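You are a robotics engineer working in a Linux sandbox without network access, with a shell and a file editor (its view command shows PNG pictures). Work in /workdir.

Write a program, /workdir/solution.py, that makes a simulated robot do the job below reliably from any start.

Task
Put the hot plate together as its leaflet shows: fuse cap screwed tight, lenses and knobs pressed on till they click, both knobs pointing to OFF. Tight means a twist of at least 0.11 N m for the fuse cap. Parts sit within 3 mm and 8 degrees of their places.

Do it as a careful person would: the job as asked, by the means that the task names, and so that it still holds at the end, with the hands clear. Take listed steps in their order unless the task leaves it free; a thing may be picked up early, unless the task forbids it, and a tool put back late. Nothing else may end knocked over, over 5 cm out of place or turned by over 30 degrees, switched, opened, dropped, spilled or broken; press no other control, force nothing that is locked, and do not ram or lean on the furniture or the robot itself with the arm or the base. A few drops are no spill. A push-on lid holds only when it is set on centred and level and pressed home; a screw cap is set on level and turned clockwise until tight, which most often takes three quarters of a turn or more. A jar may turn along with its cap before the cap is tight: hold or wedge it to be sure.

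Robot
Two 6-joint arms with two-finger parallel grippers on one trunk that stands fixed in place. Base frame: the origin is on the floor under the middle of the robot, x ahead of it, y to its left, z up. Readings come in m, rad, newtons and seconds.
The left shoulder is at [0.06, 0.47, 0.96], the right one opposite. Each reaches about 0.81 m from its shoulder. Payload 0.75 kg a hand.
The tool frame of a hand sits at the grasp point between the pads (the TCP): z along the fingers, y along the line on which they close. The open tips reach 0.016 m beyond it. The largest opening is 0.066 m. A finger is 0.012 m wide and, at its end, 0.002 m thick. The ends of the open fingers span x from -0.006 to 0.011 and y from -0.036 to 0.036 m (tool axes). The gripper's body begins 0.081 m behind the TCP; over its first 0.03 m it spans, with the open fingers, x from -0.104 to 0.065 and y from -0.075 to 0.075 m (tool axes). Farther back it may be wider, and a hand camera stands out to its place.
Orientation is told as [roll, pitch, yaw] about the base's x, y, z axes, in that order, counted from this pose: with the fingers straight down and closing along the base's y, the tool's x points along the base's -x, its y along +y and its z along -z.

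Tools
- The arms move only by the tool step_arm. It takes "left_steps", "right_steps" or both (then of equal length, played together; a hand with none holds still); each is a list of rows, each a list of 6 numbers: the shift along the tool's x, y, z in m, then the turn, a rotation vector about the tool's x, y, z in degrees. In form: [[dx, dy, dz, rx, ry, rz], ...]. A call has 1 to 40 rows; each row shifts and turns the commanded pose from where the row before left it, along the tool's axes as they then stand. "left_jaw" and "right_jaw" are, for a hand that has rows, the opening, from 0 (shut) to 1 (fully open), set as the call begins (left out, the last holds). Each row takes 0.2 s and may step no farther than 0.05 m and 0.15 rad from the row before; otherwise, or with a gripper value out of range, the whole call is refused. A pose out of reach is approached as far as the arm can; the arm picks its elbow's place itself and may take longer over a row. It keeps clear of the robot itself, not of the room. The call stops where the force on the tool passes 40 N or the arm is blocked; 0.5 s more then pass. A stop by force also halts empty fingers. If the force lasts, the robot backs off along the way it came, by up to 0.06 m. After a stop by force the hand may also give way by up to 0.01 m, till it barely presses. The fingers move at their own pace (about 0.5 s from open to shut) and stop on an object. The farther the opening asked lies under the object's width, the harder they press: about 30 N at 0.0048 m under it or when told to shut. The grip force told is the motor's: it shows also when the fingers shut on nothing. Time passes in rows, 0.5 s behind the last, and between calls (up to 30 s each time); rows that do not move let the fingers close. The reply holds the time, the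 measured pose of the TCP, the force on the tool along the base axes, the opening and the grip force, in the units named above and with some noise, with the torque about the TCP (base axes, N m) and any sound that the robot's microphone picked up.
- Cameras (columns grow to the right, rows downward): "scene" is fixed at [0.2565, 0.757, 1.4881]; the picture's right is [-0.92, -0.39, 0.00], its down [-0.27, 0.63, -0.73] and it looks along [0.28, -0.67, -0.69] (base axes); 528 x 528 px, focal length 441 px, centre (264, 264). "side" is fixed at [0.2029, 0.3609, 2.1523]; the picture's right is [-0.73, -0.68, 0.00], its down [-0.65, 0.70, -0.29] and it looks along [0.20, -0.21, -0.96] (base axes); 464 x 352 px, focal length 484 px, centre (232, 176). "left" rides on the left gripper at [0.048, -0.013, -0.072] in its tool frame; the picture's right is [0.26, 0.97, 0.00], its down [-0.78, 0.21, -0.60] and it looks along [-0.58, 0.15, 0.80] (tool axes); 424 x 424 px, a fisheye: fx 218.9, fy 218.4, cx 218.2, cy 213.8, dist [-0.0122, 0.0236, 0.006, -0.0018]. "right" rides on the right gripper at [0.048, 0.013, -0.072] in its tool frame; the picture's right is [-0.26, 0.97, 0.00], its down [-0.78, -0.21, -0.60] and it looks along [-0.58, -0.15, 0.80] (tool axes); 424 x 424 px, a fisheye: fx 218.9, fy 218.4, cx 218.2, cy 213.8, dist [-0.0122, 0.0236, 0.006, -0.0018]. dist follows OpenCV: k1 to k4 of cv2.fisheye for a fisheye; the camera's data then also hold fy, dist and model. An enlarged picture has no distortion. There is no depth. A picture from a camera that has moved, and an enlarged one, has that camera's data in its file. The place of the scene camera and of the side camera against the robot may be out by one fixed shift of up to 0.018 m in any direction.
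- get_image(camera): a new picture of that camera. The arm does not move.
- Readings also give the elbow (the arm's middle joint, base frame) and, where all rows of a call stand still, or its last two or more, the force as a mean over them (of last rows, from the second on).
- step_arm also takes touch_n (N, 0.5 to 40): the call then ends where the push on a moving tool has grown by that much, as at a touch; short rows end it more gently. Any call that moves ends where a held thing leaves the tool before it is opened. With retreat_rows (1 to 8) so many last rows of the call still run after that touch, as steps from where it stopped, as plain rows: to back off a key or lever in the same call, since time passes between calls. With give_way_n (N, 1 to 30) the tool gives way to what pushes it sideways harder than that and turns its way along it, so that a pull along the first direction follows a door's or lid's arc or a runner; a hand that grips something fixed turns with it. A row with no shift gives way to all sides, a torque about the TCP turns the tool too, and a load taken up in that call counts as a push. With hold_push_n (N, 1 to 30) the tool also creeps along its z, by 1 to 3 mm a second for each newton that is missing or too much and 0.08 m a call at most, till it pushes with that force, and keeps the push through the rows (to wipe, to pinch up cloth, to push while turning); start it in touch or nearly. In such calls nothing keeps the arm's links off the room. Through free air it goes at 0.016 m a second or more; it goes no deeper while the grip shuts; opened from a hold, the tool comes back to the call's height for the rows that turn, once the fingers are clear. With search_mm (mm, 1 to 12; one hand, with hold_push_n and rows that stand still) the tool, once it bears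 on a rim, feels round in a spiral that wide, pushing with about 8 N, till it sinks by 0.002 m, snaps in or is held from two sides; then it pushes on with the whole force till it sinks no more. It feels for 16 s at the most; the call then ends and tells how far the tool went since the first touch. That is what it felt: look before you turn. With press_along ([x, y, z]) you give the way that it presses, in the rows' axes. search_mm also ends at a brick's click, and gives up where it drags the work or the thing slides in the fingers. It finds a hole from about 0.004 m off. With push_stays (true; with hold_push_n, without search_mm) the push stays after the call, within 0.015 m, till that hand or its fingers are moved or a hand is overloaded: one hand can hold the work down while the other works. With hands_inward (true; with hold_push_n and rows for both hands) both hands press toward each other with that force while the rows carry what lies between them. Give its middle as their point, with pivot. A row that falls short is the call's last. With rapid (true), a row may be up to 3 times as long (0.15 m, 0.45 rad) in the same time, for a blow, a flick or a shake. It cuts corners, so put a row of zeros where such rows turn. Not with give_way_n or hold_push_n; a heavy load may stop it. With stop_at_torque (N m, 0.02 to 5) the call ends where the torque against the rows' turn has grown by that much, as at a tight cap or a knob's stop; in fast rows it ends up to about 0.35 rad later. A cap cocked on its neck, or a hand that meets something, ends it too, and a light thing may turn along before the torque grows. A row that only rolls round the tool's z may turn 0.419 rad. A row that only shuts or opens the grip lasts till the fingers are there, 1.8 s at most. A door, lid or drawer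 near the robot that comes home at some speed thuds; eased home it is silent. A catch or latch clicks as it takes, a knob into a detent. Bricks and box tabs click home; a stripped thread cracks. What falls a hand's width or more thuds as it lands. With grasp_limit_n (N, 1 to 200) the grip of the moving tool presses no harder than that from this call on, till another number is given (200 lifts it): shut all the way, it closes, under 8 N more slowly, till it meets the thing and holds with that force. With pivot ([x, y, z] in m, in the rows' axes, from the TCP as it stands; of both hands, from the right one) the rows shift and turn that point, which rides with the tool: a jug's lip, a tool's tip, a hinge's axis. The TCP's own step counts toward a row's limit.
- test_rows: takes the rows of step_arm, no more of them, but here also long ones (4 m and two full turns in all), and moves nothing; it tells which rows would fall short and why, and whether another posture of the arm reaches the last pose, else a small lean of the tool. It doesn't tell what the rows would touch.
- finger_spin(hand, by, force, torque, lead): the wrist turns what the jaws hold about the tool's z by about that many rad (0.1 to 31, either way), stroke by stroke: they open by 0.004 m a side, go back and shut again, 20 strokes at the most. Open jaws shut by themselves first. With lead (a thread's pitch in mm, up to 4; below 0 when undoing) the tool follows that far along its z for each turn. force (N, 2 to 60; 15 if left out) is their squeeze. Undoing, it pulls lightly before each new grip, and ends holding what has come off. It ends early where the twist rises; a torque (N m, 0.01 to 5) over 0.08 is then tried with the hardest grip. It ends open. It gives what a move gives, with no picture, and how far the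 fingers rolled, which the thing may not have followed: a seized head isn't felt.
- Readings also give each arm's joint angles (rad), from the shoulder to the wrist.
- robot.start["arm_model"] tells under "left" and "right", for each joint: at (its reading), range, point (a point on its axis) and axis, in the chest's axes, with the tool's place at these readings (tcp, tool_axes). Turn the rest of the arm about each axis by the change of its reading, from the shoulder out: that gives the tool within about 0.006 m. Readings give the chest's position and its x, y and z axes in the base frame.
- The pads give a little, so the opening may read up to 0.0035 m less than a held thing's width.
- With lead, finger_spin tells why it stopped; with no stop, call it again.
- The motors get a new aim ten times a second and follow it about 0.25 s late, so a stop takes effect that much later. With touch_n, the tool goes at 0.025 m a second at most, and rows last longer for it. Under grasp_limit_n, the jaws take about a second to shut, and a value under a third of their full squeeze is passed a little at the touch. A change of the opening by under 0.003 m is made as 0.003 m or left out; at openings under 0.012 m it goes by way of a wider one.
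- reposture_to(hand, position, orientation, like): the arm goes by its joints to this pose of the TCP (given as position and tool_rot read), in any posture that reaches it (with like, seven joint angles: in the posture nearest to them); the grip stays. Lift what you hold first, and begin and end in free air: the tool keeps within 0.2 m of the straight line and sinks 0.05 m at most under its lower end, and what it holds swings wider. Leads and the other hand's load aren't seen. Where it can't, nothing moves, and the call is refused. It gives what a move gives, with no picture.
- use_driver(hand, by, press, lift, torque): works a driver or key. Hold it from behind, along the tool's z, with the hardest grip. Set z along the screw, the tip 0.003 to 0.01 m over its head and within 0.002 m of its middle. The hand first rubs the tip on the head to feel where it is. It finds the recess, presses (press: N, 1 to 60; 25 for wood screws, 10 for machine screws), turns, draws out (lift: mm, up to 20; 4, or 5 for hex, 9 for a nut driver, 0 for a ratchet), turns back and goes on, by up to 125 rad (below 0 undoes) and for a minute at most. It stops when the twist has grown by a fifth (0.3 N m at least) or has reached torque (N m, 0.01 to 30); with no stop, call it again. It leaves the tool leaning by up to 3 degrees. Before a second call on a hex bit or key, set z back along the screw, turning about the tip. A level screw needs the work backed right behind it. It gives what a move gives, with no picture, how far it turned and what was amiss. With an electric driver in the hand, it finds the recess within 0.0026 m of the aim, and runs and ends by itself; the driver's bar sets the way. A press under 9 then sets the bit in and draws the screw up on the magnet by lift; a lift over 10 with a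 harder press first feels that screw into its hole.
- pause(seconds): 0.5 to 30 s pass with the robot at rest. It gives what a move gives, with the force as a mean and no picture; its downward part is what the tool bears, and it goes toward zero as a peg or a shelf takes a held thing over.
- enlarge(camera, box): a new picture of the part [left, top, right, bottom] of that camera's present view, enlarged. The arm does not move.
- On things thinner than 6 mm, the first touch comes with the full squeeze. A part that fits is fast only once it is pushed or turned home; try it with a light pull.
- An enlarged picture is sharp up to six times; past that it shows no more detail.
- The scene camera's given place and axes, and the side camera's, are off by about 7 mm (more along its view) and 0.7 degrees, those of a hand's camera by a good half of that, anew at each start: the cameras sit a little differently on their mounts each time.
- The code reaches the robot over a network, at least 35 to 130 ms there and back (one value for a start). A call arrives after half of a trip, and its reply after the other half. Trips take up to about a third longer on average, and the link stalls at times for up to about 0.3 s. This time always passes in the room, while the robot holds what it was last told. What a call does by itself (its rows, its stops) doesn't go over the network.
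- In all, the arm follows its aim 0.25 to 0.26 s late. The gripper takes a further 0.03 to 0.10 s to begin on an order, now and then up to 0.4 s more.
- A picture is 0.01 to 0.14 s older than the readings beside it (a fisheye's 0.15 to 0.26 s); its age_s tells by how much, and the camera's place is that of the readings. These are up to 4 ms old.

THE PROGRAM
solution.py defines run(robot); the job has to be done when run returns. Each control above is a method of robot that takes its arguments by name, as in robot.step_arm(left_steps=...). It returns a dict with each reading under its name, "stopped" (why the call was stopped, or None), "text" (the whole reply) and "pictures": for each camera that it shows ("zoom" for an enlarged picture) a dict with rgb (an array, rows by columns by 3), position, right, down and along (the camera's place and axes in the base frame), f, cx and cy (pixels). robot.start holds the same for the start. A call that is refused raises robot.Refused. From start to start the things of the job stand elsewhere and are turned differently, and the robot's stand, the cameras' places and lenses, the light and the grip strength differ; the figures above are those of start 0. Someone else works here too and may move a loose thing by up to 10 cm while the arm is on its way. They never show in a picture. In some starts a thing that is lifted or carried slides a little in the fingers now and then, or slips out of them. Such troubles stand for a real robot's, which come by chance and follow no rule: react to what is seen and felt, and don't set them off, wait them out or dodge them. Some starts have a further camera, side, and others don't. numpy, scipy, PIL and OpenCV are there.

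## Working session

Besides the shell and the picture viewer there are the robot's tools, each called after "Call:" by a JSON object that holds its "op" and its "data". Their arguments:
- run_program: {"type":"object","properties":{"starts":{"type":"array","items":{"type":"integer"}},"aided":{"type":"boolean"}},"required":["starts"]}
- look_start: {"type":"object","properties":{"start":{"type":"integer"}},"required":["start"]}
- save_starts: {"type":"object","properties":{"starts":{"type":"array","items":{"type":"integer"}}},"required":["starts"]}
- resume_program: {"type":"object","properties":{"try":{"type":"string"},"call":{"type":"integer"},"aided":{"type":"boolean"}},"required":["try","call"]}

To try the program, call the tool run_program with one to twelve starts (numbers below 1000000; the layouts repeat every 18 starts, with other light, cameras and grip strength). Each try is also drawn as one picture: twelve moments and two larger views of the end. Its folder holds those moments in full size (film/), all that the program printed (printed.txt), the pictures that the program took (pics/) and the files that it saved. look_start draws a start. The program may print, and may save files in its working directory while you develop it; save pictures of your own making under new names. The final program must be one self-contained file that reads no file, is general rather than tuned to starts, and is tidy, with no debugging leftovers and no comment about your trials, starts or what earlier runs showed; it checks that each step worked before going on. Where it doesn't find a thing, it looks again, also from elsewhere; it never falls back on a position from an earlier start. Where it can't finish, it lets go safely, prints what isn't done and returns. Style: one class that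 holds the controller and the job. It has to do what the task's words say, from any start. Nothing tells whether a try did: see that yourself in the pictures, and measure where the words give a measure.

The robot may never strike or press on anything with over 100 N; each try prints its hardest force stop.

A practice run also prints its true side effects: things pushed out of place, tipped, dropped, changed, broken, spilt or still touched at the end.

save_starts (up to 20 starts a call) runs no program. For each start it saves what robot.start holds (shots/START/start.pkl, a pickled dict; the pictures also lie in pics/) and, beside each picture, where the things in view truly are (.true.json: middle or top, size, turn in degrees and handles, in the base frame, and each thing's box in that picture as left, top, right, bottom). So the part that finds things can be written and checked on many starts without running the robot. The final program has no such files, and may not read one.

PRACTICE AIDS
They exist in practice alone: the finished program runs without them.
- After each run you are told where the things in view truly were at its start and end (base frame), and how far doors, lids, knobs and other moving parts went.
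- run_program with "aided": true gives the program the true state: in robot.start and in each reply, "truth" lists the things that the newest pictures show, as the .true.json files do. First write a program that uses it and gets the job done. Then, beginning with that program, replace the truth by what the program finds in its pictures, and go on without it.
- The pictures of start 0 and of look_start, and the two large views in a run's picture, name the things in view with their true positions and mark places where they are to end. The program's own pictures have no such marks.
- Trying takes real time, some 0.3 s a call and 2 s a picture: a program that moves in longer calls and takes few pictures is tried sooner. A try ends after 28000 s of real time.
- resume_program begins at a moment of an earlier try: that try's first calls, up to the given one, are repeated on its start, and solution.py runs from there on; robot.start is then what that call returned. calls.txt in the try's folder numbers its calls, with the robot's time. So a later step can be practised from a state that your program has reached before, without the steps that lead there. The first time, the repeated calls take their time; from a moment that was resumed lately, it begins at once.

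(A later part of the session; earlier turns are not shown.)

```bash
cd /workdir && cat src/20_vision.py
```

```text
def make_view(picture):
    """A picture with its lens data and the camera's pose as read."""
    axes = Rotation.from_matrix(np.array([picture['right'], picture['down'], picture['along']]).T)
    return Record(rgb=cv2.GaussianBlur(picture['rgb'].astype(np.float32), (0, 0), .6),
                  T=pose(picture['position'], axes.as_matrix()), dist=picture.get('dist'),
                  f=np.array([picture['f'], picture.get('fy', picture['f'])]),
                  c=np.array([picture['cx'], picture['cy']]) - .5, hidden=None, tints={})


def to_pixels(view, q):
    """Pixels of points that are given in the camera's own frame."""
    if view.dist is None:
        return q[..., :2] / np.maximum(q[..., 2:], 1e-4) * view.f + view.c
    r = np.hypot(q[..., 0], q[..., 1]) + 1e-12
    t = np.minimum(np.arctan2(r, q[..., 2]), 1.5)
    return q[..., :2] * (t * np.polyval([*view.dist[::-1], 1], t * t) / r)[..., None] * view.f + view.c


def project(view, points):
    return to_pixels(view, carry(inverse(view.T), points))


def rays(view, pixels):
    m = (np.asarray(pixels, float) - view.c) / view.f
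    d = np.linalg.norm(m, axis=-1, keepdims=True) + 1e-12
    t = np.arctan(d)
    if view.dist is not None:
        t = d
        for _ in range(8):
            t = d / np.polyval([*view.dist[::-1], 1], t * t)
    return np.concatenate([m / d * np.sin(t), np.cos(t)], -1) @ view.T[:3, :3].T


def on_level(view, pixels, z):
    r = rays(view, pixels)
    return view.T[:3, 3] + r * (z - view.T[2, 3]) / np.minimum(r[..., 2:], -1e-3)


def sample(image, pixels, border=np.nan):
    p = np.clip(pixels, -1e4, 1e4).astype(np.float32)
    if p.ndim == 2:
        return sample(image, p[:, None], border)[:, 0]
    return cv2.remap(image, p[..., 0], p[..., 1], cv2.INTER_LINEAR, borderValue=(border,) * 3)


def paleness(rgb):
    return .5 * np.minimum(rgb[..., 0], rgb[..., 1]) + .5 * rgb[..., 2]


def normals(view, points, along, toward):
    """Pixels of edge points and the edges' normals in the picture, on the side of toward."""
    at = project(view, points)
    t = unit(project(view, points + 1e-4 * along) - at)
    n = np.c_[-t[:, 1], t[:, 0]]
    side = np.sum(n * (project(view, points + 1e-4 * toward) - at), 1)
    return at, n * np.where(side < 0, -1, 1)[:, None]


def seek_edges(view, image, at, n, reach, least, signed=True):
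    """Offsets along n from each pixel to a clear edge within reach, or nan.

    With signed, the image has to rise along n; else any change of colour counts.
    """
    reach = np.broadcast_to(reach, len(at))[:, None]
    s = np.arange(-np.ceil(reach.max()) - 1.5, np.ceil(reach.max()) + 1.6, .5)
    where = at[:, None] + s[:, None] * n[:, None]
    profile = sample(image, where)
    if view.hidden is not None:
        profile[sample(view.hidden, where, 1.) > 0] = np.nan
    rise = profile[:, 2:] - profile[:, :-2]
    if not signed:
        rise = np.linalg.norm(rise, axis=-1)
    before, here, after, s = rise[:, :-2], rise[:, 1:-1], rise[:, 2:], s[2:-2]
    peak = (here >= before) & (here >= after) & (here > least) & (abs(s) <= reach)
    merit = np.where(peak, np.minimum(here, 4 * least + .1 * here) * np.exp(-.7 * (s / reach) ** 2), 0)
    pick = np.arange(len(at)), merit.argmax(1)
    a, b, c = before[pick], here[pick], after[pick]
    return np.where(merit[pick] > 0, s[pick[1]] + .25 * (a - c) / (a - 2 * b + c - 1e-6), np.nan)


def slopes(view, points, n, origin):
    """How far each edge moves along n in the picture for a nudge of its body about origin."""
    at = project(view, points)
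    g = np.stack([np.sum((project(view, points + 1e-5 * e) - at) * n, 1) for e in (X, Y, Z)], 1) / 1e-5
    return np.c_[g, np.cross(points - origin, g)]


def best_shift(view, image, at, n, reach, signed):
    """The shift in the picture, within reach, that lays an outline best on edges."""
    blur = max(1., reach / 20)
    image = cv2.GaussianBlur(image, (0, 0), blur).reshape(*image.shape[:2], -1)
    down, right = np.gradient(image * 5 * blur * np.where(view.hidden > 0, np.nan, 1)[..., None], axis=(0, 1))
    steps = np.arange(-int(reach / blur), int(reach / blur) + 1) * blur
    shifts = np.stack(np.meshgrid(steps, steps), -1).reshape(-1, 2)
    where = at[:, None] + shifts
    right, down = (sample(g.astype(np.float32), where).reshape(*where.shape[:2], -1) for g in (right, down))
    nx, ny = n.T[:, :, None, None]
    across, along = nx * right + ny * down, np.linalg.norm(nx * down - ny * right, axis=-1)
    rise = (across[..., 0] if signed else np.linalg.norm(across, axis=-1)) - along
    merit = np.nan_to_num(np.maximum(rise, 0) / (abs(rise) + 25), nan=.15).mean(0)
    return shifts[np.argmax(merit * (1 - .25 * np.sum(shifts ** 2, 1) / reach ** 2))]


def fit_outline(view, image, outline, start, prior, step=(0,) * 6, signed=True, coarse=False, least=4, finest=2.):
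    """Fits a body's pose to the edges in a picture.

    outline(T) gives edge points, the edges' directions and their bright or outer sides.
    The pose is held to start by the covariance prior; the search begins a step away from it.
    A seventh unknown is the number of pixels by which glare shifts all edges.
    """
    spread = block_diag(prior, .5 ** 2 if signed else .15 ** 2)
    step, stiffness = np.r_[step, 0.], np.linalg.inv(spread)
    for count in range(12):
        T = nudge(start, step[:6])
        points, along, toward = outline(T)
        at, n = normals(view, points, along, toward)
        at, slope = at + (step[6] - .18 * signed) * n, np.c_[slopes(view, points, n, T[:3, 3]), np.ones(len(at))]
        seen = sample(view.hidden, at, 1.) == 0
        doubt = 2.5 * np.sqrt(np.einsum('ij,jk,ik->i', slope, spread, slope))
        reach = np.clip(doubt, finest, 14 * view.f[0] / 220)
        found = np.full(len(at), np.nan)
        if coarse and count == 0:
            found = n @ best_shift(view, image, at, n, np.clip(np.percentile(doubt, 75), 4, 150), signed)
        elif seen.any():
            found[seen] = seek_edges(view, image, at[seen], n[seen], reach[seen], least, signed)
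        use = np.isfinite(found)
        J, miss, scale = slope[use], found[use], np.maximum(reach[use] / 5, .175 * finest)
        change = np.zeros(7)
        for _ in range(5):
            weight = 1 / (scale ** 2 + (miss - J @ change) ** 2) / 6
            information = J.T @ (J * weight[:, None])
            change = np.linalg.solve(information + stiffness, J.T @ (weight * miss) - stiffness @ step)
        step = step + change
        spread = (.1 if coarse and count == 0 else .4) * spread + np.linalg.inv(information + stiffness)
        if count and reach.max(initial=0, where=seen) <= finest and abs(J @ change).max(initial=0) < .15:
            break
    agree = int(np.sum(abs(miss - J @ change) < .35 * finest))
    information = information[:6, :6] - np.outer(*[information[6, :6]] * 2) / (information + stiffness)[6, 6]
    return Record(T=nudge(start, step[:6]), agree=agree, seen=int(seen.sum()), share=agree / max(seen.sum(), 30),
                  information=information, step=step[:6], glare=step[6],
                  measured=step[:6] + np.linalg.lstsq(information, (stiffness @ step)[:6], rcond=1e-10)[0])


def finger_edges(hand, opening):
    """Edge points of the fingertips as the hand's camera sees them, in the tool's frame."""
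    edges = []
    for side in (-1, 1):
        far = (side > 0) == (hand == 'left')
        for start, end, out in FINGER_EDGES[:2 + far]:
            for t in np.linspace(.1, .9, 14):
                point = start + t * (end - start) + opening / 2 * Y
                edges.append(np.array([point, unit(end - start), unit(out)]) * [1, side, 1])
    return np.swapaxes(edges, 0, 1)


def plate_edges(covered=()):
    """Edge points of the hot plate's top, with directions toward the cream paint."""
    points, out = rectangle((0, 0), PLATE_HALF, 6 * MM)
    pieces = [(points, -out)] + [ring(12 * MM, 0, 28, (ROW, y)) for _, y in LAMPS]
    for size, (x, y, r) in WELLS.items():
        if size + ' bowl' not in covered:
            pieces.append(ring(r, 0, 56, (x, y)))
        if size + ' element' not in covered:
            pieces.append(rectangle((x + r + 30.3 * MM, y), (11 * MM, 20 * MM), 5 * MM))
    points, toward = (np.vstack(column) for column in zip(*pieces))
    return points, np.cross(toward, Z), toward


def plate_marks():
    """The hulls of what is dark or coloured on the bare hot plate."""
    marks = [ring(r + 2 * MM, centre=(x, y))[0] for x, y, r in WELLS.values()]
    marks += [rectangle((x + r + 30 * MM, y), (14 * MM, 23 * MM), 5 * MM)[0] for x, y, r in WELLS.values()]
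    return marks + [np.vstack([ring(14 * MM, z, centre=(ROW, y))[0] for z in (0, 8 * MM)])
                    for y in (FUSE_HOLDER, *(y for _, y in LAMPS))]


def plate_guesses(view, places):
    """The poses of the hot plate that suit a picture best, at the given heights."""
    cell, half = 5 * MM, 52
    x, y = np.meshgrid(np.arange(.1, 1.1, cell), np.arange(-.65, .65, cell), indexing='ij')
    points, _, toward = plate_edges()
    guesses = []
    for z in places:
        pixels = project(view, np.stack([x, y, 0 * x + z], -1))
        flat = sample(np.where(view.hidden > 0, np.nan, paleness(view.rgb)).astype(np.float32), pixels)
        grad = cv2.GaussianBlur(np.nan_to_num(np.stack(np.gradient(flat), -1)), (0, 0), 1.3)
        grad /= np.linalg.norm(grad, axis=-1, keepdims=True) + 4
        for yaw in np.arange(-30, 31, 5) * DEG:
            R = pose(turn=yaw * Z)
            stamp = np.zeros((2 * half + 1, 2 * half + 1, 2), np.float32)
            i, j = np.round(carry(R, points)[:, :2] / cell).astype(int).T + half
            stamp[i, j] = carry(R, toward)[:, :2]
            _, score, _, (j, i) = cv2.minMaxLoc(cv2.matchTemplate(grad, stamp, cv2.TM_CCORR))
            guesses.append((score, [x[i + half, 0], y[0, j + half], z, yaw]))
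    return [np.array(g) for _, g in sorted(guesses, key=lambda g: -g[0])[:8]]



def cover(mask, view, points):
    """Marks the pixels that the hull of the points hides."""
    pixels = np.clip(project(view, points), -3000, 3000)
    cv2.fillConvexPoly(mask, cv2.convexHull(np.round(pixels).astype(np.int32)), 1)
    return mask


def spread_of(T, frame, shifts, turns):
    """The covariance of T from its spreads along and about the axes of frame, in mm and degrees."""
    R = np.kron(np.eye(2), frame[:3, :3])
    R[:3, 3:] = np.cross(frame[:3, :3].T, T[:3, 3] - frame[:3, 3]).T
    return R @ np.diag(np.r_[np.ones(3) * shifts * MM, np.ones(3) * turns * DEG] ** 2) @ R.T


def pointer_angle(view, T):
    """The angle about a knob's axis from its x to its white line, or None."""
    if unit(view.T[:3, 3] - T[:3, 3]) @ T[:3, 2] < .25:
        return None
    angle = np.arange(360) * DEG
    r = np.arange(5, 10.6, .5)[:, None, None] * MM
    pixels = project(view, carry(T, r * np.c_[np.cos(angle), np.sin(angle), 0 * angle] + 22 * MM * Z))
    light = sample(np.where(view.hidden > 0, np.nan, view.rgb.mean(2)).astype(np.float32), pixels)
    ridge = np.nan_to_num(light - np.maximum(np.roll(light, 18, 1), np.roll(light, -18, 1))).mean(0)
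    near = ridge.argmax() + np.arange(-14, 15)
    weight = np.maximum(ridge[near % 360] - ridge.max() / 2, 0)
    return wrap(weight @ near / weight.sum() * DEG) if ridge.max() > 15 else None


def warmth(rgb):
    return (rgb[..., 0] - rgb[..., 2]) / (rgb[..., 0] + 15)


def tint(rgb, colour, wood):
    """How surely, from 0 to 1, pixels are red, green or grey; wood is the parts board's warmth."""
    r, g, b = np.moveaxis(rgb, -1, 0)
    if colour == 'red':
        return np.clip(((r - g - 2 * np.maximum(g - b, 0)) / (r + 20) - .15) / .25, 0, 1)
    if colour == 'green':
        return np.clip(((g - np.maximum(r, b)) / (g + 20) - .05) / .12, 0, 1)
    return np.clip(np.minimum((.8 - warmth(rgb) / wood) / .25, 3.5 - 10 * (g - r) / (g + 15)), 0, 1)


def spots(marked, backed, shape):
    """The cells of a tint map at which a part may be, the likeliest first.

    Where backed is true, wood shows if no part is there.
    """
    def mean(values, inner, outer, otherwise):
        reach = int(outer / MAP_CELL) + 1
        r = np.hypot(*np.mgrid[-reach:reach + 1, -reach:reach + 1]) * MAP_CELL
        kernel = ((r >= inner) & (r <= outer)).astype(np.float32)
        return cv2.filter2D(np.nan_to_num(values, nan=otherwise).astype(np.float32), -1, kernel / kernel.sum())

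    r = shape.radius - 10 * MM * (shape.kind == 'element')
    merit = (mean(marked, .5 * r * (shape.kind == 'element'), .9 * r, 0)
             - .8 * mean(np.where(backed, marked, np.nan), r + 5 * MM, 1.2 * r + 14 * MM, .3))
    peaks = merit >= cv2.dilate(merit, np.ones((2 * int(r / MAP_CELL) + 5,) * 2))
    peaks &= (merit > (.25 if shape.large else .38)) & (mean(backed * 1., 0, r, 0) > .15)
    return np.argwhere(peaks)[np.argsort(-merit[peaks])]


def colour_agreement(view, shape, T, wood):
    """How much more a part's outline holds of its colour than a band around it, up to 1."""
    marked = view.tints.get(shape.colour)
    if marked is None:
        marked = view.tints[shape.colour] = tint(view.rgb, shape.colour, wood)
    rim = np.vstack([ring(r, z)[0] for r, z in shape.profile])
    inside, around = (cover(np.zeros(marked.shape, np.uint8), view, carry(T, shape.middle + k * (rim - shape.middle))) > 0
                      for k in (1, 1.3))
    inside, around = (marked[mask & (view.hidden == 0)] for mask in (inside, around & ~inside))
    return inside.sum() / max(inside.size, 1) - .5 * around.sum() / max(around.size, 1)
```

```bash
cd /workdir && cat src/30_robot.py
```

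```text
class Setback(Exception):
    """A step did not work out as planned."""


class Job:
    """The controller of both arms and the assembly job."""

    def __init__(self, robot):
        self.robot, self.reading, self.located = robot, robot.start, False
        self.arms = {hand: self.make_arm(hand, 4 + 21 * k) for k, hand in enumerate(HANDS)}
        # Filter state: the plate's x, y, z, yaw; for each arm its joint offsets (6), its sag (3),
        # its camera's seat (6) and what these leave unexplained at the present pose (6).
        self.local_spread = np.r_[[.7 * MM] * 3, [.12 * DEG] * 3]
        spread = np.r_[np.array([1, 1.2, 1.2, 2.5, 2.5, 2.5, .5, .5, .5]) * DEG,
                       [3.5 * MM] * 3, [.4 * DEG] * 3, self.local_spread]
        self.state = np.zeros(46)
        self.cov = self.first_cov = np.diag(np.r_[.02, .02, .02, 4 * DEG, spread, spread] ** 2)
        self.cov, self.random = self.cov.copy(), np.random.default_rng(0)
        self.shapes, self.levels = make_shapes(), fixed_levels()
        self.sounds, self.wood = [], .36
        # A part's T is its pose in the plate's frame; its merit tells how well it was seen there (0: not at all).
        self.parts = [Record(name=name, shape=self.shapes[name], T=pose([*FUSE_RING, BOARD]), hint=name == 'fuse',
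                             merit=0., tight=False, done=False) for name, _, _ in STEPS]

    # ---------------------------------------------------------------- where things truly are

    def make_arm(self, hand, first):
        start = self.robot.start
        model = start['arm_model'][hand]
        shoulder, elbow, wrist = np.array(model['point'])[[1, 3, 5]]
        upper = elbow - shoulder
        q = np.array(model['at'])[JOINTS]
        arm = Record(shoulder=shoulder + np.round(start['chest position'], 3),
                     sense=np.sign(model['axis'][0][2]), limits=np.array(model['range'])[JOINTS],
                     links=[np.linalg.norm(v) for v in (upper, wrist - elbow, model['tcp'] - wrist)],
                     crank=np.arctan2(upper @ np.cross(model['axis'][1], Z), upper[2]) - q[1],
                     q=q, aim=q.copy(), slack=PLAY / 2, held=None, parked=False,
                     offsets=slice(first, first + 6), sag=slice(first + 6, first + 9),
                     seat=slice(first + 9, first + 15), local=slice(first + 15, first + 21))
        arm.camera = inverse(arm_forward(arm, q)) @ make_view(start['pictures'][hand]).T
        return arm

    def plate(self, state=None):
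        state = self.state if state is None else state
        return pose(state[:3], state[3] * Z)

    def joint_errors(self, arm, q, state):
        lean = np.sin([q[1] + arm.crank, q[1] + q[2], q[1] + q[2] + q[4]])
        errors = state[arm.offsets].copy()
        errors[[1, 2, 4]] += state[arm.sag] * np.cumsum(lean[::-1])[::-1] / [3, 2, 1]
        return errors

    def tool(self, hand, state=None):
        """The tool's true pose."""
        arm, state = self.arms[hand], self.state if state is None else state
        return nudge(arm_forward(arm, arm.q + self.joint_errors(arm, arm.q, state)), state[arm.local])

    def camera(self, hand, state=None):
        arm, state = self.arms[hand], self.state if state is None else state
        return self.tool(hand, state) @ nudge(arm.camera, state[arm.seat])

    def joints_for(self, hand, T):
        """The joint readings at which the tool truly is at T."""
        arm = self.arms[hand]
        q = arm_inverse(arm, nudge(T, -self.state[arm.local]))
        return q - self.joint_errors(arm, q, self.state)

    def place_of(self, part):
        for hand, arm in self.arms.items():
            if arm.held is part:
                return self.tool(hand) @ part.in_hand
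        return self.plate() @ part.T

    def opening(self, hand):
        return self.reading[hand + '_grip_width']

    # ---------------------------------------------------------------- moving

    def read_joints(self, hand, reply):
        """The joint readings, refined by the finer reading of the tool's pose."""
        arm, q = self.arms[hand], np.array(reply[hand + '_joint angles'])[JOINTS]
        turn = Rotation.from_euler('xyz', reply[hand + '_tool_rot']).as_matrix() * [-1, 1, -1]
        weight = np.array([5., 5, 5, 1, 1, 1])
        J = weight[:, None] * sensitivity(lambda q: arm_forward(arm, q), q)
        miss = weight * gap(pose(reply[hand + '_position'], turn), arm_forward(arm, q))
        return q + np.linalg.solve(J.T @ J + np.eye(6), J.T @ miss)

    def take_reading(self, reply):
        self.reading = reply
        self.sounds += str(reply.get('heard', '')).replace(',', ' ').split()
        for hand, arm in self.arms.items():
            q = self.read_joints(hand, reply)
            travel = gap(arm_forward(arm, q), arm_forward(arm, arm.q))
            keep = np.exp(-np.linalg.norm(travel * [1, 1, 1, .15, .15, .15]) / .2)
            self.state[arm.local] *= keep
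            self.cov[arm.local] *= keep
            self.cov[:, arm.local] *= keep
            self.cov[arm.local, arm.local] += np.diag(self.local_spread ** 2 * (1 - keep ** 2))
            arm.q = q

    def play(self, hand, aims, opening=None, rest=0, **options):
        """Sends the arm through joint aims. Tells whether it got through them all."""
        arm, rows, before = self.arms[hand], [], self.arms[hand].q
        for start, end in zip([arm.aim, *aims], aims):
            step = gap(arm_forward(arm, end), arm_forward(arm, start))
            cuts = int(max(np.linalg.norm(step[:3]) / .047, np.linalg.norm(step[3:]) / .14)) + 1
            poses = [arm_forward(arm, q) for q in np.linspace(start, end, cuts + 1)]
            rows += [(gap(inverse(a) @ b, np.eye(4)) / [1, 1, 1, DEG, DEG, DEG]).tolist()
                     for a, b in zip(poses, poses[1:])]
            arm.aim, arm.slack = np.array(end), np.clip(arm.slack - (end - start), 0, PLAY)
        rows += [[0.] * 6] * rest
        if opening is not None:
            options[hand + '_jaw'] = float(np.clip(opening / FULL_OPENING, 0, 1))
        for first in range(0, len(rows), 40):
            reply = self.robot.step_arm(**{hand + '_steps': rows[first:first + 40]}, **options)
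            self.take_reading(reply)
            stopped = reply['stopped'] or any('out of reach' in key for key in reply)
            if stopped:
                arm.aim, arm.slack = arm.q.copy(), PLAY / 2
            if arm.held and self.opening(hand) < max(.4 * arm.held.shape.width, arm.held.shape.width - 4.5 * MM):
                self.lose(hand)
            if stopped:
                return False
        if len(aims) == 1:
            arm.slack = np.where(arm.q - before > .002, 0, np.where(arm.q - before < -.002, PLAY, arm.slack))
        return True

    def lose(self, hand):
        """Notes that a hand's part has slipped out, and where it may have fallen."""
        part = self.arms[hand].held
        part.T, part.merit, part.hint = inverse(self.plate()) @ self.place_of(part), 0., True
        part.T[2, 3] = min(part.T[2, 3], floor_under(part.T[:3, 3]))
        self.arms[hand].held = None
        raise Setback('it slipped out of the fingers')

    def follow(self, hand, path, least=0., **options):
        """Leads the joints along a path of readings, taking up their dead bands at each turn."""
        arm = self.arms[hand]
        aims, aim, slack = [], arm.aim, arm.slack
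        for ahead in np.diff([arm.q, *path], axis=0):
            moving = abs(ahead) > least + 1e-4
            taken = moving * np.where(ahead > 0, slack, slack - PLAY)
            aim, slack = aim + moving * ahead + taken, slack - taken
            aims.append(aim)
        return self.play(hand, aims, **options)

    def straight(self, hand, start, end, stride=.03):
        """The path on which the tool goes straight from start to end."""
        step = gap(end, start)
        cuts = int(max(np.linalg.norm(step[:3]) / stride, np.linalg.norm(step[3:]) / .1)) + 1
        return [self.joints_for(hand, nudge(start, step * (k + 1) / cuts)) for k in range(cuts)]

    def go(self, hand, T, stride=.03, **options):
        return self.follow(hand, self.straight(hand, self.tool(hand), T, stride), **options)

    def lifted(self, hand, T, level):
        """T, raised till the gripper and what it holds are above level."""
        held = self.arms[hand].held
        points = [*tool_points(FULL_OPENING)] + ([carry(held.in_hand, held.shape.hull)] if held else [])
        return raised(T, max(0., level - carry(T, np.vstack(points))[:, 2].min()))

    def travel(self, hand, T, **options):
        """Goes up, swings over everything and comes down to T; the other hand makes way."""
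        arm = self.arms[hand]
        for other in HANDS:
            if other != hand and not self.arms[other].parked:
                self.park(other)
        arm.parked = False
        level = self.state[2] + self.ground()[0].max() + 18 * MM if self.located else .9
        here = self.tool(hand)
        start, end = self.lifted(hand, here, level), self.lifted(hand, T, level)
        first, last = self.joints_for(hand, start), self.joints_for(hand, end)
        path = self.straight(hand, here, start)
        cuts = int(np.max(abs(last - first) / [.055, .07, .1, .12, .12, .12])) + 1
        for t in np.arange(1, cuts + 1) / cuts:
            q = first + t * (last - first)
            over = arm_forward(arm, q + self.joint_errors(arm, q, self.state))
            over[2, 3] = start[2, 3] + t * (end[2, 3] - start[2, 3])
            q[:5] = np.r_[self.joints_for(hand, self.lifted(hand, over, level))[:3], q[3:5]]
            q[2] = max(q[2], min(first[2], last[2], .6))
            path.append(q)
        path[-1:] = [last] + self.straight(hand, end, T)
        if not self.follow(hand, path, **options):
            raise Setback('the arm was stopped on its way')
        self.tare(hand)

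    def tare(self, hand):
        """Notes that the hand hangs free, so that pushes can be reckoned from here."""
        arm = self.arms[hand]
        arm.aim = arm.q + PLAY / 2 - arm.slack

    def park(self, hand):
        self.arms[hand].parked = True
        others = {other: arm.parked for other, arm in self.arms.items()}
        for arm in self.arms.values():
            arm.parked = True
        self.travel(hand, leaning([.33, .47 * HANDS[hand], 1.02], 0, 0))
        for other, parked in others.items():
            self.arms[other].parked = parked

    def settle(self, hand, T, tolerance=1 * MM, point=TIP, tries=8, height=1.):
        """Creeps up on T till a point of the tool is within tolerance of its place."""
        for _ in range(tries):
            miss = carry(T, point) - carry(self.tool(hand), point)
            askew = np.linalg.norm(gap(T, self.tool(hand))[3:])
            if np.linalg.norm(miss * [1, 1, height]) < tolerance and askew < 1.2 * DEG:
                return True
            self.go(hand, T, least=FINE)
        return False

    def set_opening(self, hand, opening, **options):
        self.play(hand, [], opening, rest=1, **options)

    # ---------------------------------------------------------------- looking

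    def hidden_pixels(self, hand, view):
        """The pixels that the hand's own fingers may hide."""
        mask = np.zeros(view.rgb.shape[:2], np.uint8)
        tool = self.tool(hand)
        for side in (-1, 1):
            for near, far in zip(FINGER, FINGER[1:]):
                cuts = np.linspace(near, far, 4)
                for pair in zip(cuts, cuts[1:]):
                    cover(mask, view, carry(tool, [[x, side * (self.opening(hand) / 2 + y), z]
                                                   for z, low, high, thick in pair
                                                   for x in (low, high) for y in (0, thick)]))
        doubt = np.sqrt(np.diag(self.cov)[self.arms[hand].seat][:3].max())
        size = 2 * int(min(view.f[0] * (doubt + .3 * MM) / .09, 40) + 1) + 1
        mask = cv2.dilate(mask, cv2.getStructuringElement(cv2.MORPH_ELLIPSE, (size, size)))
        if view.dist is not None:
            rows, columns = np.indices(mask.shape)
            mask[np.hypot(columns - view.c[0], rows - view.c[1]) > 1.1 * view.f[0]] = 1
        return mask.astype(np.float32)

    def picture(self, hand, about=None, radius=.03):
        """A picture from a hand's camera; with about, enlarged to a ball round that point."""
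        if about is None:
            view = make_view(self.robot.get_image(camera=hand)['pictures'][hand])
        else:
            wide = make_view(self.robot.start['pictures'][hand])
            wide.T, size = self.camera(hand), wide.rgb.shape[0]
            half = np.clip(wide.f[0] * radius / np.linalg.norm(about - wide.T[:3, 3]), size / 12, size / 3)
            middle = np.clip(project(wide, about), half, size - half)
            box = np.round(np.r_[middle - half, middle + half]).astype(int).tolist()
            view = make_view(self.robot.enlarge(camera=hand, box=box)['pictures']['zoom'])
        view.hand, view.T = hand, self.camera(hand)
        view.hidden = self.hidden_pixels(hand, view)
        return view

    def absorb(self, jacobian, step, information):
        """Kalman update by a measured nudge of a pose. A great surprise loosens the filter first."""
        for _ in range(4):
            weight = np.linalg.solve(information @ jacobian @ self.cov @ jacobian.T + np.eye(6), information)
            if step @ weight @ step < 25:
                break
            self.cov = self.cov + .03 * self.first_cov
        gain = self.cov @ jacobian.T @ np.linalg.solve(information @ jacobian @ self.cov @ jacobian.T + np.eye(6), information)
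        self.state = self.state + gain @ step
        self.cov = self.cov - gain @ jacobian @ self.cov
        self.cov = (self.cov + self.cov.T) / 2

    def match(self, view, body, edges, tries=12, **options):
        """Fits a body's edges to a picture, beginning at the pose body(state) that the filter expects.

        While the fit is poor, it is tried again from places round about.
        """
        def relative(state):
            return inverse(self.camera(view.hand, state)) @ body(state) @ inverse(expected)

        expected = inverse(self.camera(view.hand)) @ body(self.state)
        jacobian, edges = sensitivity(relative, self.state), carry_edges(expected, edges)
        own, image, best = Record(**{**vars(view), 'T': np.eye(4)}), paleness(view.rgb), None
        for count in range(tries):
            prior = jacobian @ (self.cov + count * .02 * self.first_cov) @ jacobian.T
            prior += np.diag(np.r_[[.3 * MM] * 3, [.05 * DEG] * 3] ** 2)
            step = min(count, 1) * np.linalg.cholesky(prior) @ self.random.normal(0, .7, 6)
            if count % 2:
                step = .3 * step + best.step
            fit = fit_outline(own, image, lambda T: carry_edges(T, edges), np.eye(4), prior, step, **options)
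            if best is None or fit.agree > 1.1 * best.agree + 3:
                best = fit
            if best.share > .8:
                break
        best.good, best.update = best.share > .65, (jacobian, best.measured, best.information)
        return best

    def match_plate(self, view, tries=12):
        hidden = view.hidden.copy()
        mounted = [part.name for part in self.parts if part.done]
        for part in self.parts:
            if part.merit and floor_under(part.T[:3, 3]) == 0 or part is self.arms[view.hand].held:
                cover(hidden, view, carry(self.place_of(part), part.shape.hull))
        return self.match(Record(**{**vars(view), 'hidden': hidden}), self.plate, plate_edges(mounted), tries)

    def match_fingers(self, hand):
        """Tells the filter where the camera sees its own fingertips."""
        view = self.picture(hand, carry(self.tool(hand), [4 * MM, 0, 8 * MM]), 24 * MM)
        view.hidden = 0 * view.hidden
        fit = self.match(view, lambda state: self.tool(hand, state), finger_edges(hand, self.opening(hand)),
                         coarse=True, least=15, finest=3.)
        if fit.good and fit.seen > 50:
            self.absorb(*fit.update)
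            return True
        return False

    def look(self, hand, about=None, radius=.03):
        """A picture whose pose, and with it the filter, is set right by the hot plate in it."""
        view = self.picture(hand, about, radius)
        match = self.match_plate(view)
        if match.good:
            self.absorb(*match.update)
        view.T, view.anchored = self.camera(hand), match.good
        return view

    def find_plate(self, view):
        """Searches a whole picture for the hot plate."""
        before, tried = self.state.copy(), []
        for guess in plate_guesses(view, np.arange(.72, .91, .03)):
            self.state[:4] = guess
            tried.append((self.match_plate(view, 4), guess))
        match, guess = max(tried, key=lambda t: t[0].agree)
        if match.agree < max(120, .72 * match.seen):
            self.state = before
            return False
        self.state[:4], self.located = guess, True
        self.absorb(*match.update)
        return True
```

```bash
cd /workdir && cat src/35_find.py src/40_plan.py
```

```text
    # ---------------------------------------------------------------- finding the parts

    def fit_part(self, view, shape, T, prior):
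        """Fits a part's outline, and gives the fit a merit by which to compare it with others."""
        holder = carry(self.plate(), [ROW, FUSE_HOLDER, 8 * MM])
        sunk = shape.kind == 'fuse' and np.linalg.norm((T[:3, 3] - holder)[:2]) < 8 * MM

        def outline(T):
            edges = part_edges(shape, T, view)
            return [column[edges[0][:, 2] >= min(holder[2], edges[0][:, 2].max())] for column in edges] if sunk else edges

        fit = fit_outline(view, view.rgb, outline, T, prior, signed=False, coarse=True, least=10,
                          finest=3. if view.dist is None else 2.)
        fit.colour = None if shape.kind in ('element', 'fuse') else colour_agreement(view, shape, fit.T, self.wood)
        fit.pointer = pointer_angle(view, fit.T) if shape.kind == 'knob' else None
        fit.merit = fit.share + fit.agree / 250 + (fit.colour or 0) + .3 * (fit.pointer is not None)
        fit.T = fit.T @ pose(turn=(fit.pointer or 0) * Z)
        fit.sure = (fit.share > (.57 if shape.large else .48) and (fit.colour is None or fit.colour > .4)
                    and fit.seen > .5 * len(outline(fit.T)[0]))
        return fit

    def fit_loose(self, view, shape, T, shifts, turns):
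        """Fits a part that lies about; resting flat is preferred where it suits the picture."""
        fit = self.fit_part(view, shape, T, spread_of(T, pose(carry(T, shape.middle)), shifts, turns))
        back = inverse(self.plate())
        T = at_rest(shape, back @ fit.T, carry(back, view.T[:3, 3]))
        if T is None:
            return fit
        T = self.plate() @ T
        flat = self.fit_part(view, shape, T, spread_of(T, pose(T[:3, 3]), (2, 2, .6), (.6, .6, 3)))
        flat.merit += .15 if shape.large else .38
        return max(fit, flat, key=lambda fit: fit.merit)

    def best_fit(self, view, shape, middle, expected=None):
        """The best fit of a part, lying any way up, whose middle is near a point."""
        fits = [] if expected is None else [self.fit_loose(view, shape, expected, 3, 4)]
        for turns in attitudes(shape):
            if not shape.large or not any(fit.sure and fit.share > .63 for fit in fits):
                for turn in turns:
                    T = pose(middle, self.state[3] * Z) @ turn @ pose(-shape.height / 2 * Z)
                    fits.append(self.fit_loose(view, shape, T, 8 if shape.large else 4, (8, 8, 12)))
        return max(fits, key=lambda fit: fit.merit)

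    def note(self, part, fit):
        """Keeps where a part was seen. What looks the same when turned keeps its former turn."""
        T = inverse(self.plate()) @ fit.T
        if part.shape.kind == 'fuse' and T[:3, 2] @ (Z if T[2, 2] ** 2 > .25 else part.T[:3, 2]) < 0:
            T = T @ pose(part.shape.height * Z, np.pi * X)
        if not part.shape.keyed or part.shape.kind == 'knob' and fit.pointer is None:
            R = T[:3, :3].T @ part.T[:3, :3]
            T = T @ pose(turn=np.arctan2(R[1, 0] - R[0, 1], R[0, 0] + R[1, 1]) * Z)
        part.T, part.merit = T, fit.merit

    def top_view(self, view, height):
        """Points at a height over the furniture, their colours where nothing known is in the way,
        and whether furniture lies behind them."""
        hidden = view.hidden.copy()
        known = [carry(part.T, part.shape.hull) for part in self.parts if part.merit] + plate_marks()
        for hull in known:
            cover(hidden, view, carry(self.plate(), hull))
        points = np.dstack([np.moveaxis(np.indices(MAP_SIZE), 0, -1) * MAP_CELL + MAP_CORNER, np.zeros(MAP_SIZE)])
        points[..., 2] = floor_under(points) + height
        sight = carry(inverse(self.plate()), view.T[:3, 3]) - points
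        colours = sample(np.where(hidden[..., None] > 0, np.nan, view.rgb), project(view, carry(self.plate(), points)))

        def crossing(z):
            return points + sight * ((z - points[..., 2]) / sight[..., 2])[..., None]

        unseen = (unit(sight)[..., 2] < .68) | (points[..., 0] < TABLE_FRONT - 25 * MM) | (abs(points[..., 1]) > .53)
        for z in np.linspace(BOARD, 0, 7):
            unseen |= (points[..., 2] < z) & (floor_under(crossing(z)) == 0)
        colours[unseen] = np.nan
        return points, colours, crossing(TABLE)[..., 0] > TABLE_FRONT

    def spots_for(self, view, shape):
        """Points of the plate's frame at which a picture shows the colour and size of a part."""
        points, colours, backed = self.top_view(view, .7 * shape.height)
        floor, light = np.where(np.isfinite(colours[..., 0]), floor_under(points), np.nan), colours.mean(-1)
        if np.sum(floor == BOARD) > 2000:
            self.wood = max(np.percentile(warmth(colours[floor == BOARD]), 65), .15)
        marked = tint(colours, shape.colour, self.wood)
        if shape.colour == 'grey' and np.any(floor == 0):
            marked[floor == 0] *= np.clip(4 - 5 * light[floor == 0] / np.median(light[floor == 0]), 0, 1)
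        return [points[tuple(cell)] - .2 * shape.height * Z for cell in spots(marked, backed, shape)]

    def identify(self, hand, view, shape, spot):
        """Takes what is at a spot for the part, of that colour and size, that suits it best."""
        spot = carry(self.plate(), spot)
        if not shape.large:
            view = self.picture(hand, spot, 35 * MM)
        fits = {name: self.best_fit(view, rival, spot) for name, rival in self.shapes.items()
                if (rival.colour, rival.large, rival.kind == 'fuse') == (shape.colour, shape.large, shape.kind == 'fuse')}
        name, fit = max(fits.items(), key=lambda item: item[1].merit * item[1].sure)
        kin = [part for part in self.parts if part.name == name and not part.done]
        same = [part for part in kin if part.merit and np.linalg.norm(
            carry(self.place_of(part), part.shape.middle) - carry(fit.T, part.shape.middle)) < 1.7 * part.shape.radius]
        if fit.sure and kin:
            part = min(same or kin, key=lambda part: part.merit)
            if fit.merit > part.merit:
                self.note(part, fit)

    def sight(self, hand, parts):
        """Looks out for parts from where a hand is: by their colours, and where they were last."""
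        view, tried = self.look(hand), []
        for part in parts:
            last = carry(part.T, part.shape.height / 2 * Z)
            toward = carry(self.plate(), last)
            if (part.hint and not part.merit and unit(view.T[:3, 3] - toward)[2] > .8
                    and sample(view.hidden, project(view, toward[None]), 1.)[0] == 0):
                self.identify(hand, view, part.shape, last)
            if part.merit and part.shape.kind in ('fuse', 'bowl', 'element') or part.merit > 2:
                continue
            for spot in self.spots_for(view, part.shape)[:4]:
                kind = part.shape.colour, part.shape.large, part.shape.kind == 'fuse'
                if all(other != kind or np.linalg.norm(spot - at) > part.shape.radius for other, at in tried):
                    tried.append((kind, spot))
                    self.identify(hand, view, part.shape, spot)
                if part.merit > 2:
                    break

    def vantage(self, hand, x, y, z, heading, tilt):
        side = HANDS[hand]
        return self.plate() @ leaning([x, y * side, z], heading * side * DEG, tilt * DEG)

    def locate_plate(self):
        for x, y, z in ((.4, .14, 1.05), (.32, .1, 1.), (.45, .2, 1.), (.36, .25, 1.1), (.5, .1, 1.1)):
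            for hand, side in HANDS.items():
                self.travel(hand, leaning([x, y * side, z], -25 * DEG * side, 15 * DEG), rest=1)
                if self.find_plate(self.picture(hand)):
                    return hand
        raise Setback('the hot plate was not found')

    def survey(self):
        """Finds the hot plate and the parts, and learns how far each arm is off its readings."""
        for hand in sorted(HANDS, key=self.locate_plate().__ne__):
            for count, vantage in enumerate(VANTAGES[:6]):
                self.travel(hand, self.vantage(hand, *vantage), rest=1)
                self.sight(hand, [part for part in self.parts if count and (part.name != 'fuse' or count < 3)])
            for y in (.05, .13, -.02):
                self.travel(hand, self.vantage(hand, -.09, y, .045, -45, 25), opening=33 * MM, rest=1)
                self.look(hand)
                if self.match_fingers(hand):
                    break

    def search(self, part):
        """Looks for a part from where the hands are, then from one place after another."""
        for hand, arm in self.arms.items():
            if not arm.parked:
                self.sight(hand, [part])
        places = [(hand, self.vantage(hand, *vantage)) for hand in HANDS for vantage in VANTAGES]
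        places.sort(key=lambda place: np.linalg.norm((place[1] - self.place_of(part))[:2, 3]))
        for hand, T in places:
            if part.merit:
                return
            self.travel(hand, T, opening=FULL_OPENING, rest=1)
            self.sight(hand, [part])
        if not part.merit:
            raise Setback('it was not found')

    # ---------------------------------------------------------------- planning

    def ground(self, without=None):
        """Height maps of what the fingers and what the gripper's body have to stay above."""
        levels = self.levels.copy()
        for part in self.parts:
            if part is not without and part.merit and all(part is not arm.held for arm in self.arms.values()):
                for block in part.shape.blocks:
                    paint(levels, carry(part.T, block))
        near, far = cells(np.array([BOARD_MIDDLE - BOARD_HALF, BOARD_MIDDLE + BOARD_HALF]) + [[0, -.02], [.02, .02]])
        cluttered = np.maximum(levels, 0)
        cluttered[:near[1], far[0]:far[1]] = levels[:near[1], far[0]:far[1]]
        cluttered[:near[0]] = levels[:near[0]]
        return cv2.dilate(levels, np.ones((3, 3))), cv2.dilate(cluttered, np.ones((9, 9)))

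    def awkwardness(self, hand, poses, opening, ground):
        """A cost for each tool pose in the plate's frame; infinite where the hand cannot be."""
        arm, costs = self.arms[hand], np.full(len(poses), np.inf)
        which = np.flatnonzero(poses[:, 2, 2] < -.45)
        if not len(which):
            return costs
        T = self.plate() @ poses[which]
        q, above = (arm_inverse(arm, raised(T, h)) - self.state[arm.offsets] for h in (0, 55 * MM))
        bend = np.minimum(q[:, 2], above[:, 2] + .1) - arm.crank
        fits = (bend > .45) & (q[:, 2] < 2.6) & (abs(q[:, 3]) < 1.7) & (np.minimum(q, above)[:, 4] > .22)
        fits &= np.all((q > arm.limits[:, 0] + .1) & (q < arm.limits[:, 1] - .1), 1)
        which, q, bend = which[fits], q[fits], bend[fits]
        T, tight = poses[which], 0.
        for points, levels, least, easy in zip(tool_points(opening), ground, (.8 * MM, 4 * MM), (2 * MM, 15 * MM)):
            points = points @ np.swapaxes(T[:, :3, :3], 1, 2) + T[:, None, :3, 3]
            room = np.min(points[..., 2] - levels[cells(points)], 1, initial=1.)
            tight = tight + np.where(room < least, np.inf, np.maximum(1 - room / easy, 0))
        costs[which] = (tight + 3 * np.arccos(np.clip(-T[:, 2, 2], -1, 1)) ** 2 + 8 * np.maximum(.85 - bend, 0) ** 2
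                        + .3 * q[:, 3] ** 2 + .1 * q[:, 5] ** 2 + 2 * np.maximum(.6 - q[:, 4], 0) ** 2)
        return costs

    def grasp_costs(self, shape, T, ground, spare):
        """Costs by hand, grip, tilt and heading of holding a part at T, the fingers spare off it."""
        poses = (T @ shape.grasps).reshape(-1, 4, 4)
        opening = shape.width + 2 * spare
        costs = np.array([self.awkwardness(hand, poses, opening, ground) for hand in HANDS])
        if not np.isfinite(costs).any():
            return costs.reshape(2, *shape.grasps.shape[:3])
        wider = np.array([self.awkwardness(hand, poses, opening + 8 * MM, ground) for hand in HANDS])
        return (costs + np.isinf(wider)).reshape(2, *shape.grasps.shape[:3])

    def resting_places(self, part, ground):
        """Poses in which a part can be set down to be taken anew."""
        shape, yaws = part.shape, np.arange(0, 360, 30) * DEG
        if shape.kind == 'element':
            return [pose([*STANDS[shape.size], BOARD], yaw * Z) for yaw in yaws]
        if shape.kind == 'bowl':
            return []
        window = np.ones((int(2 * (shape.radius + shape.height / 2 + 4 * MM) / MAP_CELL),) * 2)
        uneven = cv2.dilate(ground[0], window) - cv2.erode(ground[0], window)
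        spots = [np.array([x, y, 0.]) for x in (-.18, -.14, -.1, -.05) for y in np.arange(-.38, .39, .02)]
        spots = [spot + ground[0][cells(spot)] * Z for spot in spots
                 if uneven[cells(spot)] == 0 and abs(ground[0][cells(spot)] - BOARD) < MM]
        chosen = []
        for spot in sorted(spots, key=lambda spot: np.linalg.norm(spot - part.T[:3, 3])):
            if all(np.linalg.norm(spot - other) > .075 for other in chosen):
                chosen.append(spot)
        places = [pose(spot, yaw * Z) for spot in chosen for yaw in yaws[:12 if shape.keyed else 1]]
        if part.T[2, 2] < .5:
            lying = pose(shape.radius * Z, np.pi / 2 * Y) @ pose(-shape.middle)
            places += [pose(spot, yaw * Z) @ lying for spot in chosen for yaw in yaws]
        return places

    def next_hop(self, part, seat):
        """The first move on the easiest way to bring a part to its seat."""
        shape, ground = part.shape, self.ground(part)

        def merged(costs):
            return (costs if shape.keyed else costs.min(-1, keepdims=True)).ravel()

        source = self.grasp_costs(shape, part.T, ground, 3 * MM)
        target = self.grasp_costs(shape, seat, ground, 3 * MM)
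        ways = [(merged(source) + 2 * merged(target), seat, target)]
        if ways[0][0].min() > 7:
            places = self.resting_places(part, ground)
            stops = [self.grasp_costs(shape, T, ground, 3 * MM) for T in places]
            table = np.array([merged(costs) for costs in stops]).reshape(len(stops), ways[0][0].size)
            onward = np.min(table + 2 * merged(target), 1) + 4
            by_two = np.min(table + np.min(table + onward[:, None], 0, initial=np.inf), 1) + 4
            ways += [(merged(source) + row + rest, T, costs)
                     for row, rest, T, costs in zip(table, np.minimum(onward, by_two), places, stops)]
        costs, goal, there = min(ways, key=lambda way: way[0].min())
        if np.isinf(costs.min()):
            raise Setback('no hand can take it as it lies')
        hand, grip, tilt, heading = np.unravel_index(costs.argmin(), (*source.shape[:3], costs.size // source[..., 0].size))
        taking, putting = (heading if shape.keyed else c[hand, grip, tilt].argmin() for c in (source, there))
        return Record(part=part, hand=list(HANDS)[hand], cost=costs.min(), final=goal is seat,
                      grasp=shape.grasps[grip, tilt, taking],
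                      goal=goal @ shape.grasps[grip, tilt, putting] @ inverse(shape.grasps[grip, tilt, taking]))

    def best_goal(self, hand, goal, free):
        """The pose nearest to goal, if free turned about the vertical, to which the held part can be brought."""
        part = self.arms[hand].held
        yaws = np.arange(-180, 180, 10) * DEG if free else np.zeros(1)
        middle = carry(goal, part.shape.middle)
        goals = np.array([pose(middle, yaw * Z) @ pose(-middle) @ goal for yaw in yaws])
        costs = self.awkwardness(hand, goals @ inverse(part.in_hand), part.shape.width + 4 * MM, self.ground(part))
        costs += .5 * abs(yaws) + .5 * (yaws != 0)
        return goals[costs.argmin()] if np.isfinite(costs.min()) else None

    def best_stroke(self, part):
        """The hand, and its poses in the plate's frame, for turning a part clockwise where it stands."""
        costs = self.grasp_costs(part.shape, part.T, self.ground(part), 4 * MM)
        worst = np.maximum.accumulate([np.roll(costs, k, -1) for k in range(13)])
        lengths = np.arange(13).reshape(-1, 1, 1, 1, 1)
        worst = np.where(lengths < 3, np.inf, worst + 20 / (lengths + 1))
        length, hand, grip, tilt, first = np.unravel_index(worst.argmin(), worst.shape)
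        if np.isinf(worst.min()):
            raise Setback('no hand can turn it')
        return list(HANDS)[hand], part.T @ part.shape.grasps[grip, tilt, first - np.arange(length + 1)]

    def best_lean(self, part, top):
        """The hand, and its fingertips' most upright pose in the plate's frame, for reaching a point."""
        ground, ways = self.ground(part), []
        for hand, arm in self.arms.items():
            outward = carry(inverse(self.plate()), arm.shoulder) - top
            heading = np.arctan2(-outward[1], -outward[0])
            poses = np.array([leaning(top, heading, tilt) for tilt in np.arange(0, 45, 2.5) * DEG])
            costs = self.awkwardness(hand, poses @ pose(-TIP), 0, ground)
            ways.append((costs.min() + .3 * arm.parked, hand, poses[costs.argmin()]))
        cost, hand, T = min(ways, key=lambda way: way[0])
        if np.isinf(cost):
            raise Setback('no hand reaches it')
        return hand, T
```

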